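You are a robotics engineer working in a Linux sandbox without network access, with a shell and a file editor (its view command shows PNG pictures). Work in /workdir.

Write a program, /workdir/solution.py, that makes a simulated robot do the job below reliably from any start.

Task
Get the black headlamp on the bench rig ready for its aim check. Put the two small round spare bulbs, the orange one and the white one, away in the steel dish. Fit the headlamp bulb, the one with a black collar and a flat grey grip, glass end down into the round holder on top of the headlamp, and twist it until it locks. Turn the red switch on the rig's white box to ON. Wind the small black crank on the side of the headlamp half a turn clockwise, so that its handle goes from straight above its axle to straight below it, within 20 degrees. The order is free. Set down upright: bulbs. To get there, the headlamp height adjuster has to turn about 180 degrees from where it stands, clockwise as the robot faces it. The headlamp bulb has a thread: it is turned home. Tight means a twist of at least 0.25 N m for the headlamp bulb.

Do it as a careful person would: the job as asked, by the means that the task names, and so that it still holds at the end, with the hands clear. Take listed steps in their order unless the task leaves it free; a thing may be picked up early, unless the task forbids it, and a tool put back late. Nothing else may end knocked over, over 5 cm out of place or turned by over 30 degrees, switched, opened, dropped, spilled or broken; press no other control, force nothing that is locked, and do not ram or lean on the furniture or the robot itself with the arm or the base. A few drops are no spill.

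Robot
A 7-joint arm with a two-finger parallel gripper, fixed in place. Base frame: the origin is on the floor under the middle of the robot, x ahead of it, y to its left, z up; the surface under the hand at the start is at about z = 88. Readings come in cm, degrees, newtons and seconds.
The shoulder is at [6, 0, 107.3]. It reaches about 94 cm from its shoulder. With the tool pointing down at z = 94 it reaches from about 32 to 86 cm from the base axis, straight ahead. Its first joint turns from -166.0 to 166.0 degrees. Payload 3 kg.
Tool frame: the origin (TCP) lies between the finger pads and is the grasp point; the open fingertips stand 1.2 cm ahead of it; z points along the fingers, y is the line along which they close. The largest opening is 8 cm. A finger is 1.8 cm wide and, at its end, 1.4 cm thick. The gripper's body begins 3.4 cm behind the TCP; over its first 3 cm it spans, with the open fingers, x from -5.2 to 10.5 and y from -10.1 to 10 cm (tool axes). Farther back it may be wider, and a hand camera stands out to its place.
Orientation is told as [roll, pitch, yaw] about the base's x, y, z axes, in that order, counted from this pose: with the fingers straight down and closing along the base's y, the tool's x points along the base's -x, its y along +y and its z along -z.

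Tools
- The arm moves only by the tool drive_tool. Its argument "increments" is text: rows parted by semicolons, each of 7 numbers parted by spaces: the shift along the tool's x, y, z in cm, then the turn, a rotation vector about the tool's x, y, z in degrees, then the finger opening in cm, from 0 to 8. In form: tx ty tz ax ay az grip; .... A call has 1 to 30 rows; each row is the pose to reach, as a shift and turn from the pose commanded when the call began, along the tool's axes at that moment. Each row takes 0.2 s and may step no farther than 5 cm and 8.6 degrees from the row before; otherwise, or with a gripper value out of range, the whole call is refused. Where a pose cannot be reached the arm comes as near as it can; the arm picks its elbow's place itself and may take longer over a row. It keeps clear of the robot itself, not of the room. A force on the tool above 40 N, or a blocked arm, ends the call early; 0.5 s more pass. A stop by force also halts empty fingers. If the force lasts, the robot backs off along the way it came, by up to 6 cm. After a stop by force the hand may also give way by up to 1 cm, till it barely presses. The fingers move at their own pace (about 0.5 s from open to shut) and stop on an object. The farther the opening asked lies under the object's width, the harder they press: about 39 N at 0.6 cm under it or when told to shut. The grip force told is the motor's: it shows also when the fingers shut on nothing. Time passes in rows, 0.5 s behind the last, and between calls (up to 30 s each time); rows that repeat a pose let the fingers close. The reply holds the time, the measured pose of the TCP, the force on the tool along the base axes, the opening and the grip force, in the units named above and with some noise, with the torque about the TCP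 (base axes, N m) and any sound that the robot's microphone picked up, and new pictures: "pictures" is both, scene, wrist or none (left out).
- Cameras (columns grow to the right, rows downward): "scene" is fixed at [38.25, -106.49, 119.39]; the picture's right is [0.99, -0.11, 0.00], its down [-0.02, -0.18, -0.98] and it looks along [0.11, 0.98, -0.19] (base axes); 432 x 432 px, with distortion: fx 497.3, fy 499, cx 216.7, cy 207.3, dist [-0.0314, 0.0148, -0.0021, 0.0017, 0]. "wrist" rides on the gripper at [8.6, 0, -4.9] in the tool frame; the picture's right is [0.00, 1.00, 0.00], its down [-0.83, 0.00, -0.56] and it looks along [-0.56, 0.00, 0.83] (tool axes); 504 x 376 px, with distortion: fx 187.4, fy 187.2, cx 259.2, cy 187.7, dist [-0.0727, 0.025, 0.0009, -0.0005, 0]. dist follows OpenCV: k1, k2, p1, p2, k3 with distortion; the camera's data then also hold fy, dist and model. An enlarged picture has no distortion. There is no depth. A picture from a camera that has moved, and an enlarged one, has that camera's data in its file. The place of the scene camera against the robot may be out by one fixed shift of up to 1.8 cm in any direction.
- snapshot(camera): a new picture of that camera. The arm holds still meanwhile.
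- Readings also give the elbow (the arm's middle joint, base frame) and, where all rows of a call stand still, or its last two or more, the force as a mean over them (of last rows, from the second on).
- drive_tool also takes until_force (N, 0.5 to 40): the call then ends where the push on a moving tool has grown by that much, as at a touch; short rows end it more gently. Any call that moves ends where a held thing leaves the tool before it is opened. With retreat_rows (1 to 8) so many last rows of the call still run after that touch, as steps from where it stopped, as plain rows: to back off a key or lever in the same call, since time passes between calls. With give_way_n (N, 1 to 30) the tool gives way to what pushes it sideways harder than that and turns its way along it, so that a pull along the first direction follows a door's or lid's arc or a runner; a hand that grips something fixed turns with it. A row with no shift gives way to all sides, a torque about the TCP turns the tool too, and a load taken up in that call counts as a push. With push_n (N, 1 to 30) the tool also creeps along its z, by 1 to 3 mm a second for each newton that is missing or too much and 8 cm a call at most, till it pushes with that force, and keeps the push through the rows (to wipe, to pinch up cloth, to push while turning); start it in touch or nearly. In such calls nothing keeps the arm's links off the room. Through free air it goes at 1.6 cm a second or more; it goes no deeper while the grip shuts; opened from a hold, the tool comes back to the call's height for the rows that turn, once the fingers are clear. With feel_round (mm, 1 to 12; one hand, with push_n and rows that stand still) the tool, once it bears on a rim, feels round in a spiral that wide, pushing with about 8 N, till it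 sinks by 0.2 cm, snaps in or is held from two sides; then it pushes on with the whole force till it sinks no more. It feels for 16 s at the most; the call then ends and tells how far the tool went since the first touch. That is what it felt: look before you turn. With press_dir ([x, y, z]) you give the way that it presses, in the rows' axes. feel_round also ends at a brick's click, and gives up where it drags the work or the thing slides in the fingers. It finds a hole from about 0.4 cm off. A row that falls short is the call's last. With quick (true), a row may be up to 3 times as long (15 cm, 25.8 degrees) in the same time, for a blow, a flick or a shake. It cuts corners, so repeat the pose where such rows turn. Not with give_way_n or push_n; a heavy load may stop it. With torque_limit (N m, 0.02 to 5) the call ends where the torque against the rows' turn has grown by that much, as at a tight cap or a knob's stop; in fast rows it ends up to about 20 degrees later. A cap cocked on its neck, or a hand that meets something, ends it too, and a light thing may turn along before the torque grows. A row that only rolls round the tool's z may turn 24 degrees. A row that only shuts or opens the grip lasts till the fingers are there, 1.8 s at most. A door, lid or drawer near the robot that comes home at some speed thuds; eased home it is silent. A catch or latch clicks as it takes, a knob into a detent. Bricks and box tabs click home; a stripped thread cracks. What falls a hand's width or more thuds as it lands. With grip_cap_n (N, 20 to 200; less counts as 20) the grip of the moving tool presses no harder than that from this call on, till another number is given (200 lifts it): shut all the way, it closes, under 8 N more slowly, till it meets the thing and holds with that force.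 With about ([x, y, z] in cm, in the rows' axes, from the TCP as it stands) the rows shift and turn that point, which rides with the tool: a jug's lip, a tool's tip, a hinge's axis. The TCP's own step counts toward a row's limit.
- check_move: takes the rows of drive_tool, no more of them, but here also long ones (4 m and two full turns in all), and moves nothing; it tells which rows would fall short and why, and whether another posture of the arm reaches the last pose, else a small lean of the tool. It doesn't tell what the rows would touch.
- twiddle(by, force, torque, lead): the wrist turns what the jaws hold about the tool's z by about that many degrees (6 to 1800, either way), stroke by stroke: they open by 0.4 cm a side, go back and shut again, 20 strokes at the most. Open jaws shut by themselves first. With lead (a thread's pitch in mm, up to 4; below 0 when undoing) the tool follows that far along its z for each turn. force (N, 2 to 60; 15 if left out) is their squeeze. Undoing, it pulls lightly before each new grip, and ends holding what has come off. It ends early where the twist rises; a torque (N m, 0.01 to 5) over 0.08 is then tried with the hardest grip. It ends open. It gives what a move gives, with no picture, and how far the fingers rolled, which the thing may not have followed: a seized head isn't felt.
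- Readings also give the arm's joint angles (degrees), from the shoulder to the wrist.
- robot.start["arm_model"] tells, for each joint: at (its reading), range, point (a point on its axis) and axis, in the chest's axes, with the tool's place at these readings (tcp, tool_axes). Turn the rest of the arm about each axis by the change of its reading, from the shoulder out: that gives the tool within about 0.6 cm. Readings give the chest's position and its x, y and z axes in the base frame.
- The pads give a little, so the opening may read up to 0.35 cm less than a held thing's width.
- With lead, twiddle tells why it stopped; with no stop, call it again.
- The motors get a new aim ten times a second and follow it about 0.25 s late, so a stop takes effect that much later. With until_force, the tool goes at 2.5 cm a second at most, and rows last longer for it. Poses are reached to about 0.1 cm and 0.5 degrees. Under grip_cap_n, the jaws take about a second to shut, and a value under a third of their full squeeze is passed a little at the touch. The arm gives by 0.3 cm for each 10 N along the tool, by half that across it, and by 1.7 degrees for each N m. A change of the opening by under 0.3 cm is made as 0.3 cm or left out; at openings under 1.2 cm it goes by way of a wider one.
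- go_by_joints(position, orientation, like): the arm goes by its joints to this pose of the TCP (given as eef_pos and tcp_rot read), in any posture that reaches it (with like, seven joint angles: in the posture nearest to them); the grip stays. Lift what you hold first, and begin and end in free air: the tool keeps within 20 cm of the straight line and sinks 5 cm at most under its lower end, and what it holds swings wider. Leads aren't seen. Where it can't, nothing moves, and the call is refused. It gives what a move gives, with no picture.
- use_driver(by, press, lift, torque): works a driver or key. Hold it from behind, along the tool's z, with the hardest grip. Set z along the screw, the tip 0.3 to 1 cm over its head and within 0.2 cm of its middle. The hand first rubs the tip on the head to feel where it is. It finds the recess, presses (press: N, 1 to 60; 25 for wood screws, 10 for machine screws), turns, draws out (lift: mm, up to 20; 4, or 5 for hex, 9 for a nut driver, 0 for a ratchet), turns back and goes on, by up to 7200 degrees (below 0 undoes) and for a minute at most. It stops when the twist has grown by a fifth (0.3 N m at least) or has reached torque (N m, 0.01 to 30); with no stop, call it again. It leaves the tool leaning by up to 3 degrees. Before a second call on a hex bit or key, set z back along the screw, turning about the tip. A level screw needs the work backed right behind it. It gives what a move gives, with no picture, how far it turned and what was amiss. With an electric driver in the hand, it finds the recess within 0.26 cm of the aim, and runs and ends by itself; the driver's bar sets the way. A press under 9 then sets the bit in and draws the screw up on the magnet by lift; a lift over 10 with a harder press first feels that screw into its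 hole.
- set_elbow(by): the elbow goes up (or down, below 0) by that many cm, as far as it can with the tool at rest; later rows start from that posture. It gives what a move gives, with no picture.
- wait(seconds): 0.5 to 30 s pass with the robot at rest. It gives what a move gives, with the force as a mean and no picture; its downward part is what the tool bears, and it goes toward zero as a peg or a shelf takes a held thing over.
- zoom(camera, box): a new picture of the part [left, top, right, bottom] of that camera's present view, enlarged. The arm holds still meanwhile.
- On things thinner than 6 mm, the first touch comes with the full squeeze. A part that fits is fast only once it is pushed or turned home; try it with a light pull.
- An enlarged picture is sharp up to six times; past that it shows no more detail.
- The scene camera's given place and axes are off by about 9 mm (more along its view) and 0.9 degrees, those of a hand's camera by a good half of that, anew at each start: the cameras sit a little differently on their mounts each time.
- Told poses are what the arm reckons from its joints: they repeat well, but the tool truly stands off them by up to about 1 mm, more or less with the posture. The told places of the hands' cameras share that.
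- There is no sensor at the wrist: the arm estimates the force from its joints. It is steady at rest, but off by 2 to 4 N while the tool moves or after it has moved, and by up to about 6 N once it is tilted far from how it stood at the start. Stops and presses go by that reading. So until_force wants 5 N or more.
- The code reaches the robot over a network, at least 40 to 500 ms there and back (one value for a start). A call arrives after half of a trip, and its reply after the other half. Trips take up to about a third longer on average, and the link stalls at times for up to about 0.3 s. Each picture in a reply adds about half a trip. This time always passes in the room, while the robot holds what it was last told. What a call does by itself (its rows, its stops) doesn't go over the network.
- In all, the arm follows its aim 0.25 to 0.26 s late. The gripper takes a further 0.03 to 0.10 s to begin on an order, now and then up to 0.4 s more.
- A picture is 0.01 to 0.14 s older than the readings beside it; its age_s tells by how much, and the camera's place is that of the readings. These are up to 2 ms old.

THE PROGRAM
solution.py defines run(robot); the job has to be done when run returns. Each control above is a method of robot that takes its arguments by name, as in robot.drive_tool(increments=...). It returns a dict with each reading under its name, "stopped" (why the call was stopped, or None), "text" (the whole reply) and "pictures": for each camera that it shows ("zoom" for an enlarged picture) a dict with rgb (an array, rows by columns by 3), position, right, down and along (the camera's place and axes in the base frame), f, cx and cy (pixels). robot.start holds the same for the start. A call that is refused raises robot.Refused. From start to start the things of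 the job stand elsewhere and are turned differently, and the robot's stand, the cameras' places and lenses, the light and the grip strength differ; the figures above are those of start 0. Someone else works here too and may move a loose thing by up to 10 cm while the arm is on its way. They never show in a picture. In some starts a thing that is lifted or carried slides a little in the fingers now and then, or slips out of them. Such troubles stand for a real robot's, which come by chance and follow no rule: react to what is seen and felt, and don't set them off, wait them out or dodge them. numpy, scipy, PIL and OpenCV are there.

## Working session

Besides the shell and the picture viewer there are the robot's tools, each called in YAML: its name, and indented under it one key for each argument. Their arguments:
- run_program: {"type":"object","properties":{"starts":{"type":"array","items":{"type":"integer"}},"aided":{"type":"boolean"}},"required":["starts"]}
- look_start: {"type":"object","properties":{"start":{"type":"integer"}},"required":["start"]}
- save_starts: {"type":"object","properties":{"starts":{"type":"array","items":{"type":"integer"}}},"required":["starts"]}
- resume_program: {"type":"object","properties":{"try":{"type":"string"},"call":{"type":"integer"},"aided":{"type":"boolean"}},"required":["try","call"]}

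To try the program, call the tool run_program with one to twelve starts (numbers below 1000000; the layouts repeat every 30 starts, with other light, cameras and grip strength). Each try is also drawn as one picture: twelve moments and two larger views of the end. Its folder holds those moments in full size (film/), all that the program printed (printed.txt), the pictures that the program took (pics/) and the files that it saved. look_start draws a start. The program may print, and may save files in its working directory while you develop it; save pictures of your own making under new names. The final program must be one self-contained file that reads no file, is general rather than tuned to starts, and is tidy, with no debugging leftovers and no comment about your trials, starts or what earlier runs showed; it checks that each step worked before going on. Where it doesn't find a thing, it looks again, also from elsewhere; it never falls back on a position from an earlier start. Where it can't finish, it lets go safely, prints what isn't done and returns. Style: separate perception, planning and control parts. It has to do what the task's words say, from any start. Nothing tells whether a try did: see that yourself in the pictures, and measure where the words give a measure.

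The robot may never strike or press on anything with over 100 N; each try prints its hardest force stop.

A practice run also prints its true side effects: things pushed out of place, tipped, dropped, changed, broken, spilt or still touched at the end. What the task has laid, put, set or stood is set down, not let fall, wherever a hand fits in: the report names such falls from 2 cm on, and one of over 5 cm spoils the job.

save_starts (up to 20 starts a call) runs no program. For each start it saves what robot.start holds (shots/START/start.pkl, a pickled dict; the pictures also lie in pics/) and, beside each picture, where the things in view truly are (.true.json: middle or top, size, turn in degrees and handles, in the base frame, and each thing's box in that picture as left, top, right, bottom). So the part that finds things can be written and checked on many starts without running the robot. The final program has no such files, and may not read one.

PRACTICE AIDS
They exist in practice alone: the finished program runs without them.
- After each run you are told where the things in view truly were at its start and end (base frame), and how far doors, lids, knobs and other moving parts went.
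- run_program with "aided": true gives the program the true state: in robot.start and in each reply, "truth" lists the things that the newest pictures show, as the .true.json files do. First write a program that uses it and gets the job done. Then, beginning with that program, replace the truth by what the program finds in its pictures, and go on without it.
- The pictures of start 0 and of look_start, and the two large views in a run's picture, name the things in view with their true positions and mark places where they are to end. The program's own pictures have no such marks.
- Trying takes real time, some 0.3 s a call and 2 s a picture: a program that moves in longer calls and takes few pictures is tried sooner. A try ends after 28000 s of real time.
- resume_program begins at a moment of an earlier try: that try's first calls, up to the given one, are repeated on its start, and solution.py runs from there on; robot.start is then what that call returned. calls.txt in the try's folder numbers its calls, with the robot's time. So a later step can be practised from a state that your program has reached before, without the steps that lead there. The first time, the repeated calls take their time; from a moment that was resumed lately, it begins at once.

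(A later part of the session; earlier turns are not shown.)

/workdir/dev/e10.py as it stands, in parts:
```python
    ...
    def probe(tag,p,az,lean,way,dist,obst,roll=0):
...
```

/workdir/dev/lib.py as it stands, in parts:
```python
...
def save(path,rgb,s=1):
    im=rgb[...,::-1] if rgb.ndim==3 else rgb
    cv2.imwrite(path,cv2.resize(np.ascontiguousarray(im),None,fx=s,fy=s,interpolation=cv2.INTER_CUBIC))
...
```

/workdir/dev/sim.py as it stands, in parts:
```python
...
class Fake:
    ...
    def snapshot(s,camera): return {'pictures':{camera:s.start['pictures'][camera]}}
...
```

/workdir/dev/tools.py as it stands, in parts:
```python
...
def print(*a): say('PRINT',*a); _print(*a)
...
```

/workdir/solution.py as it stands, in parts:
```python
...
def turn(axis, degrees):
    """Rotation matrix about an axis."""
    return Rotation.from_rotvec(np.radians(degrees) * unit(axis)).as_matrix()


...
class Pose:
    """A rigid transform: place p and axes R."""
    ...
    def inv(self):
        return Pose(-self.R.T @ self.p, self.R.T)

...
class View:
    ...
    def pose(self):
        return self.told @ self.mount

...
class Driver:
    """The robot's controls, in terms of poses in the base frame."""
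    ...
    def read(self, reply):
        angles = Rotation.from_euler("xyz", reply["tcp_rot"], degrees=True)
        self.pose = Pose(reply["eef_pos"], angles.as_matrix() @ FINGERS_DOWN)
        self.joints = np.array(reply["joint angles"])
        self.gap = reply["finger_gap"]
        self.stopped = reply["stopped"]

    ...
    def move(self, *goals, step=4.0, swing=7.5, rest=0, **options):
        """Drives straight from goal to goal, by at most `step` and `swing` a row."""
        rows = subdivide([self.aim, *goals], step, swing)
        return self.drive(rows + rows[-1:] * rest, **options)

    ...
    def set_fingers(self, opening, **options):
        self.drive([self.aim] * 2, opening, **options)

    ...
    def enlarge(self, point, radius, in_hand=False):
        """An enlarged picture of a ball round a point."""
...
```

resume_program:
  try: "055_start250"
  call: 113
  aided: true

```text
start 250: the program crashed; ended at 189 s after 3 calls; force stops 0; side effects: headlamp bulb tipped; picture: runs/056_start250/film.png
truly, at the start (base frame, cm): indicator bulb middle [44.0, 13.6, 89.2], turned -9.0 degrees; steel parts dish middle [55.8, 2.8, 90.1], turned 30.0 degrees; brake light bulb middle [50.8, 30.2, 89.2], turned -43.0 degrees; headlamp bulb holder middle [65.1, 50.9, 106.4], turned 135.0 degrees; headlamp rig switch middle [78.3, 16.0, 96.0], turned to 0.0 degrees (shut 0.0, open 90.0); headlamp height adjuster middle [54.2, 38.6, 101.3], turned to -0.0 degrees (shut 0.0, open 360.0); headlamp bulb middle [46.0, 24.7, 91.1], turned -45.0 degrees
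truly, at the end (base frame, cm): indicator bulb middle [44.0, 13.6, 89.2], turned -9.0 degrees; steel parts dish middle [55.8, 2.8, 90.1], turned 30.0 degrees; brake light bulb middle [50.7, 31.0, 89.2], turned -36.0 degrees; headlamp bulb holder middle [65.1, 50.9, 106.4], turned 135.0 degrees; headlamp rig switch middle [78.3, 16.0, 96.0], turned to 0.0 degrees (shut 0.0, open 90.0); headlamp height adjuster middle [54.2, 38.6, 101.3], turned to -0.0 degrees (shut 0.0, open 360.0); headlamp bulb middle [37.0, 30.2, 90.0], turned 45.0 degrees; alternator load dial middle [33.4, 53.9, 97.0], turned to 0.0 degrees (shut 0.0, open 120.0); alternator rig switch middle [26.7, 60.6, 97.0], turned to 0.0 degrees (shut 0.0, open 90.0); belt tension knob middle [26.7, 60.6, 106.0], turned to -0.0 degrees (shut 0.0, open 90.0)
truly, parts that move: headlamp rig switch turns from 0 (shut) to 90 (open) degrees: 0 at the start, 0 to 0 on the way, 0 at the end; headlamp height adjuster turns from 0 (shut) to 360 (open) degrees: -0 at the start, -0 to -0 on the way, -0 at the end; belt tension knob turns from 0 (shut) to 90 (open) degrees: -0 at the start, -0 to -0 on the way, -0 at the end; alternator load dial turns from 0 (shut) to 120 (open) degrees: 0 at the start, 0 to 0 on the way, 0 at the end; alternator rig switch turns from 0 (shut) to 90 (open) degrees: 0 at the start, 0 to 0 on the way, 0 at the end; headlamp reflector turns from 0 (shut) to 360 (open) degrees: -0 at the start, -0 to -0 on the way, -0 at the end; battery load tester load 10 s button slides from 0 (shut) to 6 (open) mm: -0 at the start, -0 to -0 on the way, -0 at the end; pulley drawer slides from 0 (shut) to 400 (open) mm: 0 at the start, 0 to 0 on the way, 0 at the end
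Traceback (most recent call last):
  File "solution.py", line 1962, in run
    state('begin')
    ~~~~~^^^^^^^^^
  File "solution.py", line 1961, in state
    print(tag, r['eef_pos'], r['tcp_rot'], 'gap', r['finger_gap'], r['finger_force'], r['ft_force'], t and {k: t[k] for k in t if k not in ('box', 'name', 'handles')})
               ~^^^^^^^^^^^
KeyError: 'eef_pos'
```

```bash
cd /workdir && cat > /tmp/probe.py <<'EOF'

def run(robot):
    r = robot.snapshot(camera='wrist')
    robot.start = dict(robot.start, pictures=r['pictures'])
    driver = Driver(robot)
    def state(tag):
        a = robot.snapshot(camera='wrist'); b = robot.snapshot(camera='scene')
        things = lambda r: r['truth'] if isinstance(r['truth'], list) else r['truth']['things']
        t = {t['name']: t for t in things(b) + things(a)}.get('headlamp bulb')
        print(tag, driver.pose.p.round(2), driver.pose.R[:, 2].round(2), 'gap', driver.gap, t and {k: t[k] for k in t if k in ('centre', 'yaw', 'tilt', 'foot_top_z')})
    state('begin')
    driver.enlarge(driver.pose.p, 4, True)
    driver.set_fingers(0, grip_cap_n=200); state('shut')
    driver.enlarge(driver.pose.p, 4, True)
    for k in range(4):
        driver.move(driver.aim @ Pose(-2 * Z), step=1.1); print(driver.stopped); state('up%d' % k)
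        driver.enlarge(driver.pose.p, 4, True)
EOF
python3 - <<'EOF'
s=open('/workdir/dev/good_046.py').read()
open('/workdir/solution.py','w').write(s+open('/tmp/probe.py').read())
EOF
```

```text
(no output)
```

resume_program:
  try: "055_start250"
  call: 113
  aided: true

```text
start 250: the program ran to its end; ended at 197 s after 24 calls; force stops 0; side effects: headlamp bulb tipped; headlamp bulb is still touched; picture: runs/057_start250/film.png
truly, at the start (base frame, cm): indicator bulb middle [44.0, 13.6, 89.2], turned -9.0 degrees; steel parts dish middle [55.8, 2.8, 90.1], turned 30.0 degrees; brake light bulb middle [50.8, 30.2, 89.2], turned -43.0 degrees; headlamp bulb holder middle [65.1, 50.9, 106.4], turned 135.0 degrees; headlamp rig switch middle [78.3, 16.0, 96.0], turned to 0.0 degrees (shut 0.0, open 90.0); headlamp height adjuster middle [54.2, 38.6, 101.3], turned to -0.0 degrees (shut 0.0, open 360.0); headlamp bulb middle [46.0, 24.7, 91.1], turned -45.0 degrees
truly, at the end (base frame, cm): indicator bulb middle [44.0, 13.6, 89.2], turned -9.0 degrees; steel parts dish middle [55.8, 2.8, 90.1], turned 30.0 degrees; brake light bulb middle [50.7, 31.0, 89.2], turned -36.0 degrees; headlamp bulb holder middle [65.1, 50.9, 106.4], turned 135.0 degrees; headlamp rig switch middle [78.3, 16.0, 96.0], turned to 0.0 degrees (shut 0.0, open 90.0); headlamp height adjuster middle [54.2, 38.6, 101.3], turned to -0.0 degrees (shut 0.0, open 360.0); headlamp bulb middle [32.6, 34.1, 95.4], turned 45.0 degrees; alternator load dial middle [33.4, 53.9, 97.0], turned to 0.0 degrees (shut 0.0, open 120.0); alternator rig switch middle [26.7, 60.6, 97.0], turned to 0.0 degrees (shut 0.0, open 90.0); belt tension knob middle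 [26.7, 60.6, 106.0], turned to -0.0 degrees (shut 0.0, open 90.0)
truly, parts that move: headlamp rig switch turns from 0 (shut) to 90 (open) degrees: 0 at the start, 0 to 0 on the way, 0 at the end; headlamp height adjuster turns from 0 (shut) to 360 (open) degrees: -0 at the start, -0 to -0 on the way, -0 at the end; alternator load dial turns from 0 (shut) to 120 (open) degrees: 0 at the start, 0 to 0 on the way, 0 at the end; alternator rig switch turns from 0 (shut) to 90 (open) degrees: 0 at the start, 0 to 0 on the way, 0 at the end; belt tension knob turns from 0 (shut) to 90 (open) degrees: -0 at the start, -0 to -0 on the way, -0 at the end
begin [36.63 30.36 90.46] [ 0.52 -0.51 -0.68] gap 5.47 {'centre': [37.0, 30.2, 90.0], 'yaw': 45.0, 'tilt': 90, 'foot_top_z': [87.9, 92.1]}
shut [36.61 30.4  90.48] [ 0.52 -0.51 -0.68] gap 3.77 {'centre': [36.9, 30.1, 89.9], 'yaw': 46.0, 'tilt': 90, 'foot_top_z': [88.0, 91.9]}
None
up0 [35.5  31.4  91.82] [ 0.52 -0.51 -0.68] gap 3.77 {'centre': [35.8, 31.1, 91.3], 'yaw': 45.0, 'tilt': 90, 'foot_top_z': [89.3, 93.2]}
None
up1 [34.43 32.47 93.2 ] [ 0.52 -0.51 -0.68] gap 3.77 {'centre': [34.7, 32.1, 92.7], 'yaw': 44.0, 'tilt': 90, 'foot_top_z': [90.7, 94.6]}
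None
up2 [33.41 33.41 94.59] [ 0.52 -0.51 -0.68] gap 3.77 {'centre': [33.7, 33.1, 94.1], 'yaw': 45.0, 'tilt': 90, 'foot_top_z': [92.1, 96.0]}
None
up3 [32.31 34.47 95.97] [ 0.52 -0.51 -0.68] gap 3.77 {'centre': [32.6, 34.1, 95.4], 'yaw': 46.0, 'tilt': 90, 'foot_top_z': [93.5, 97.4]}
```

```bash
cd /workdir && cat > /tmp/probe.py <<'EOF'

def run(robot):
    s = robot.start
    print(s['text'][:900])
    rig = Pose((65.1, 50.9, 0), turn(Z, 45))
    for k in range(8):
        b = robot.snapshot(camera='scene')
        things = lambda r: r['truth'] if isinstance(r['truth'], list) else r['truth']['things']
        t = {t['name']: t for t in things(b)}.get('headlamp bulb')
        print(k, b.get('time_s'), t and (rig.inv()(t['centre']).round(1), t['yaw'], t['tilt']))
EOF
python3 - <<'EOF'
s=open('/workdir/dev/good_046.py').read()
open('/workdir/solution.py','w').write(s+open('/tmp/probe.py').read())
EOF
```

```text
(no output)
```

resume_program:
  try: "055_start250"
  call: 115
  aided: true

```text
start 250: the program ran to its end; ended at 194 s after 8 calls; force stops 0; side effects: headlamp bulb tipped; headlamp bulb is still touched; picture: runs/058_start250/film.png
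truly, at the start (base frame, cm): indicator bulb middle [44.0, 13.6, 89.2], turned -9.0 degrees; steel parts dish middle [55.8, 2.8, 90.1], turned 30.0 degrees; brake light bulb middle [50.8, 30.2, 89.2], turned -43.0 degrees; headlamp bulb holder middle [65.1, 50.9, 106.4], turned 135.0 degrees; headlamp rig switch middle [78.3, 16.0, 96.0], turned to 0.0 degrees (shut 0.0, open 90.0); headlamp height adjuster middle [54.2, 38.6, 101.3], turned to -0.0 degrees (shut 0.0, open 360.0); headlamp bulb middle [46.0, 24.7, 91.1], turned -45.0 degrees
truly, at the end (base frame, cm): indicator bulb middle [44.0, 13.6, 89.2], turned -9.0 degrees; steel parts dish middle [55.8, 2.8, 90.1], turned 30.0 degrees; brake light bulb middle [50.7, 31.0, 89.2], turned -36.0 degrees; headlamp bulb holder middle [65.1, 50.9, 106.4], turned 135.0 degrees; headlamp rig switch middle [78.3, 16.0, 96.0], turned to 0.0 degrees (shut 0.0, open 90.0); headlamp height adjuster middle [54.2, 38.6, 101.3], turned to -0.0 degrees (shut 0.0, open 360.0); headlamp bulb middle [31.5, 35.2, 97.0], turned 43.0 degrees; alternator load dial middle [33.4, 53.9, 97.0], turned to 0.0 degrees (shut 0.0, open 120.0); alternator rig switch middle [26.7, 60.6, 97.0], turned to 0.0 degrees (shut 0.0, open 90.0); belt tension knob middle [26.7, 60.6, 106.0], turned to -0.0 degrees (shut 0.0, open 90.0)
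truly, parts that move: headlamp rig switch turns from 0 (shut) to 90 (open) degrees: 0 at the start, 0 to 0 on the way, 0 at the end; headlamp height adjuster turns from 0 (shut) to 360 (open) degrees: -0 at the start, -0 to -0 on the way, -0 at the end; alternator load dial turns from 0 (shut) to 120 (open) degrees: 0 at the start, 0 to 0 on the way, 0 at the end; alternator rig switch turns from 0 (shut) to 90 (open) degrees: 0 at the start, 0 to 0 on the way, 0 at the end; belt tension knob turns from 0 (shut) to 90 (open) degrees: -0 at the start, -0 to -0 on the way, -0 at the end
time_s: 192.0
eef_pos: [31.17, 35.58, 97.52]
tcp_rot: [0.0, 46.9, 135.7]
ft_force: [1.4, -0.5, -0.7]
ft_torque: [0.12, 0.1, -0.12]
finger_gap: 3.77
finger_force: 31.7
joint angles: [56.7, 1.0, 14.0, 135.6, -43.9, 73.6, -40.4]
elbow: [9.0, 8.21, 138.79]
joints allow a turn about the tool's z of: [150.0, -160.0]
chest position: [-0.01, -0.01, 107.3]
chest axes: [[1.0, 0.0, 0.0], [0.0, 1.0, 0.0], [0.0, 0.0, 1.0]]
0 None (array([-34.8,  12.7,  97. ]), 42.0, 90)
1 None (array([-34.8,  12.7,  97. ]), 43.0, 90)
2 None (array([-34.8,  12.7,  97. ]), 43.0, 90)
3 None (array([-34.9,  12.7,  97. ]), 43.0, 90)
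4 None (array([-34.9,  12.7,  97. ]), 43.0, 90)
5 None (array([-34.9,  12.7,  97. ]), 43.0, 90)
6 None (array([-34.9,  12.7,  97. ]), 43.0, 90)
7 None (array([-34.9,  12.7,  97. ]), 43.0, 90)
```

resume_program:
  try: "055_start250"
  call: 116
  aided: true

```text
start 250: the program ran to its end; ended at 195 s after 8 calls; force stops 0; side effects: headlamp bulb tipped; headlamp bulb is still touched; picture: runs/059_start250/film.png
truly, at the start (base frame, cm): indicator bulb middle [44.0, 13.6, 89.2], turned -9.0 degrees; steel parts dish middle [55.8, 2.8, 90.1], turned 30.0 degrees; brake light bulb middle [50.8, 30.2, 89.2], turned -43.0 degrees; headlamp bulb holder middle [65.1, 50.9, 106.4], turned 135.0 degrees; headlamp rig switch middle [78.3, 16.0, 96.0], turned to 0.0 degrees (shut 0.0, open 90.0); headlamp height adjuster middle [54.2, 38.6, 101.3], turned to -0.0 degrees (shut 0.0, open 360.0); headlamp bulb middle [46.0, 24.7, 91.1], turned -45.0 degrees
truly, at the end (base frame, cm): indicator bulb middle [44.0, 13.6, 89.2], turned -9.0 degrees; steel parts dish middle [55.8, 2.8, 90.1], turned 30.0 degrees; brake light bulb middle [50.7, 31.0, 89.2], turned -36.0 degrees; headlamp bulb holder middle [65.1, 50.9, 106.4], turned 135.0 degrees; headlamp rig switch middle [78.3, 16.0, 96.0], turned to 0.0 degrees (shut 0.0, open 90.0); headlamp height adjuster middle [54.2, 38.6, 101.3], turned to -0.0 degrees (shut 0.0, open 360.0); headlamp bulb middle [31.5, 35.3, 96.7], turned -42.0 degrees; alternator load dial middle [33.4, 53.9, 97.0], turned to 0.0 degrees (shut 0.0, open 120.0); alternator rig switch middle [26.7, 60.6, 97.0], turned to 0.0 degrees (shut 0.0, open 90.0); belt tension knob middle [26.7, 60.6, 106.0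], turned to -0.0 degrees (shut 0.0, open 90.0)
truly, parts that move: headlamp rig switch turns from 0 (shut) to 90 (open) degrees: 0 at the start, 0 to 0 on the way, 0 at the end; headlamp height adjuster turns from 0 (shut) to 360 (open) degrees: -0 at the start, -0 to -0 on the way, -0 at the end; alternator load dial turns from 0 (shut) to 120 (open) degrees: 0 at the start, 0 to 0 on the way, 0 at the end; alternator rig switch turns from 0 (shut) to 90 (open) degrees: 0 at the start, 0 to 0 on the way, 0 at the end; belt tension knob turns from 0 (shut) to 90 (open) degrees: -0 at the start, -0 to -0 on the way, -0 at the end
time_s: 193.1
eef_pos: [31.19, 35.57, 97.5]
tcp_rot: [0.0, 46.9, 135.7]
ft_force: [0.9, -0.6, -0.6]
mean force: [0.86, -0.55, -0.59]
ft_torque: [0.1, 0.01, -0.03]
finger_gap: 3.77
finger_force: 31.0
joint angles: [56.7, 1.0, 13.9, 135.6, -43.9, 73.6, -40.4]
elbow: [9.01, 8.19, 138.8]
joints allow a turn about the tool's z of: [150.0, -160.0]
chest position: [-0.01, -0.01, 107.3]
chest axes: [[1.0, 0.0, 0.0], [0.0, 1.0, 0.0], [0.0, 0.0, 1.0]]
0 None (array([-34.8,  12.7,  96.7]), -42.0, 87)
1 None (array([-34.8,  12.7,  96.7]), -42.0, 87)
2 None (array([-34.8,  12.7,  96.7]), -42.0, 87)
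3 None (array([-34.8,  12.7,  96.7]), -42.0, 87)
4 None (array([-34.8,  12.7,  96.7]), -42.0, 87)
5 None (array([-34.8,  12.7,  96.7]), -42.0, 87)
6 None (array([-34.8,  12.7,  96.7]), -42.0, 87)
7 None (array([-34.8,  12.7,  96.7]), -42.0, 87)
```

```bash
cd /workdir && cat runs/058_start250/calls.txt | tail -14; cat runs/059_start250/calls.txt | tail -14; sed -n 112,118p runs/055_start250/calls.txt; ls -la runs/055_start250 runs/058_start250
```

```text
110 180.0 s go_by_joints
111 180.2 s zoom
112 181.7 s drive_tool
113 187.9 s drive_tool
114 189.2 s drive_tool
115 192.0 s drive_tool
116 192.1 s snapshot
117 192.3 s snapshot
118 192.5 s snapshot
119 192.8 s snapshot
120 193.0 s snapshot
121 193.2 s snapshot
122 193.3 s snapshot
123 193.5 s snapshot
111 180.2 s zoom
112 181.7 s drive_tool
113 187.9 s drive_tool
114 189.2 s drive_tool
115 192.0 s drive_tool
116 193.1 s drive_tool
117 193.2 s snapshot
118 193.4 s snapshot
119 193.6 s snapshot
120 193.8 s snapshot
121 194.0 s snapshot
122 194.2 s snapshot
123 194.4 s snapshot
124 194.6 s snapshot
112 181.7 s drive_tool
113 187.9 s drive_tool
114 189.2 s drive_tool
115 191.3 s drive_tool
116 192.4 s drive_tool
117 193.8 s go_by_joints
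118 195.2 s go_by_joints
runs/055_start250:
total 1360
drwxr-xr-x   4 agent agent    4096 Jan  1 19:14 .
drwxr-xr-x 172 agent agent    4096 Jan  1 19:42 ..
-rw-r--r--   1 agent agent   15614 Jan  1  1970 calls.txt
drwxr-xr-x   2 agent agent    4096 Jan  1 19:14 film
-rw-r--r--   1 agent agent 1240594 Jan  1  1970 film.png
drwxr-xr-x   2 agent agent   20480 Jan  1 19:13 pics
-rw-r--r--   1 agent agent     651 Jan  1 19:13 printed.txt
-rw-r--r--   1 agent agent   90330 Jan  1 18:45 solution.py

runs/058_start250:
total 964
drwxr-xr-x   4 agent agent   4096 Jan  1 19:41 .
drwxr-xr-x 172 agent agent   4096 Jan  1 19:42 ..
-rw-r--r--   1 agent agent   2589 Jan  1  1970 calls.txt
drwxr-xr-x   2 agent agent   4096 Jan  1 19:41 film
-rw-r--r--   1 agent agent 865959 Jan  1  1970 film.png
drwxr-xr-x   2 agent agent   4096 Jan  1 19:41 pics
-rw-r--r--   1 agent agent    798 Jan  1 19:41 printed.txt
-rw-r--r--   1 agent agent  90764 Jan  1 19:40 solution.py
```

```bash
cd /workdir && python3 dev/final.py && cmp solution.py runs/055_start259/solution.py && echo "identical to the tested file" && grep -nE "open\(|pickle|truth|import " solution.py; python3 - <<'EOF'
from PIL import Image, ImageDraw
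M=Image.new('RGB',(5*400,2*400))
for k in range(10):
    im=Image.open(f'/workdir/runs/055_start{250+k}/film.png').convert('RGB').crop((692,600,1228,1000)).resize((400,298))
    import glob
    sc=Image.open(sorted(glob.glob(f'/workdir/runs/055_start{250+k}/film/*.png'))[-1]).convert('RGB').resize((400,400))
    ImageDraw.Draw(sc).text((4,4),str(250+k),fill='yellow')
    M.paste(sc,(k%5*400,k//5*400))
M.save('/tmp/m.png')
EOF
```

```text
unused: ['run']
unknown: set()
1952 lines; long: []
Nothing is done: drive_tool was refused ('smoke').
identical to the tested file
6:import contextlib
7:import functools
8:import itertools
9:from dataclasses import dataclass, field, replace
11:import cv2
12:import numpy as np
13:from scipy.optimize import least_squares
14:from scipy.sparse.csgraph import dijkstra
15:from scipy.spatial.transform import Rotation
989:        shut = next((link for link in itertools.pairwise(path) if not is_open(*sorted(link))), None)
```

View /tmp/m.png

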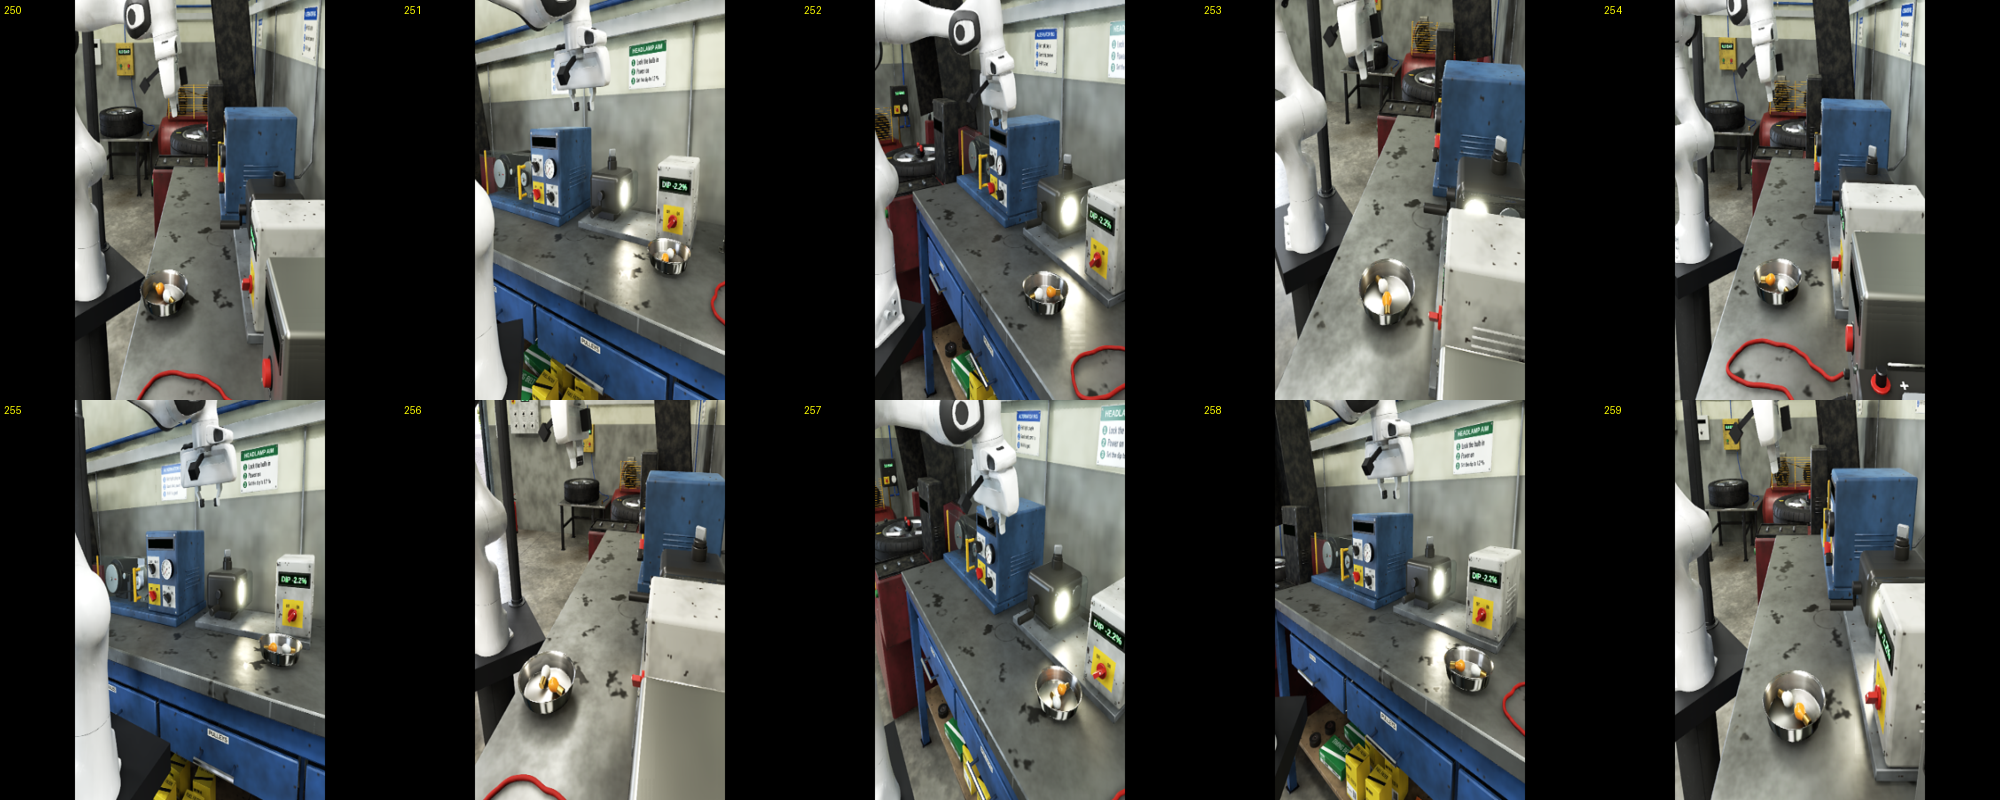

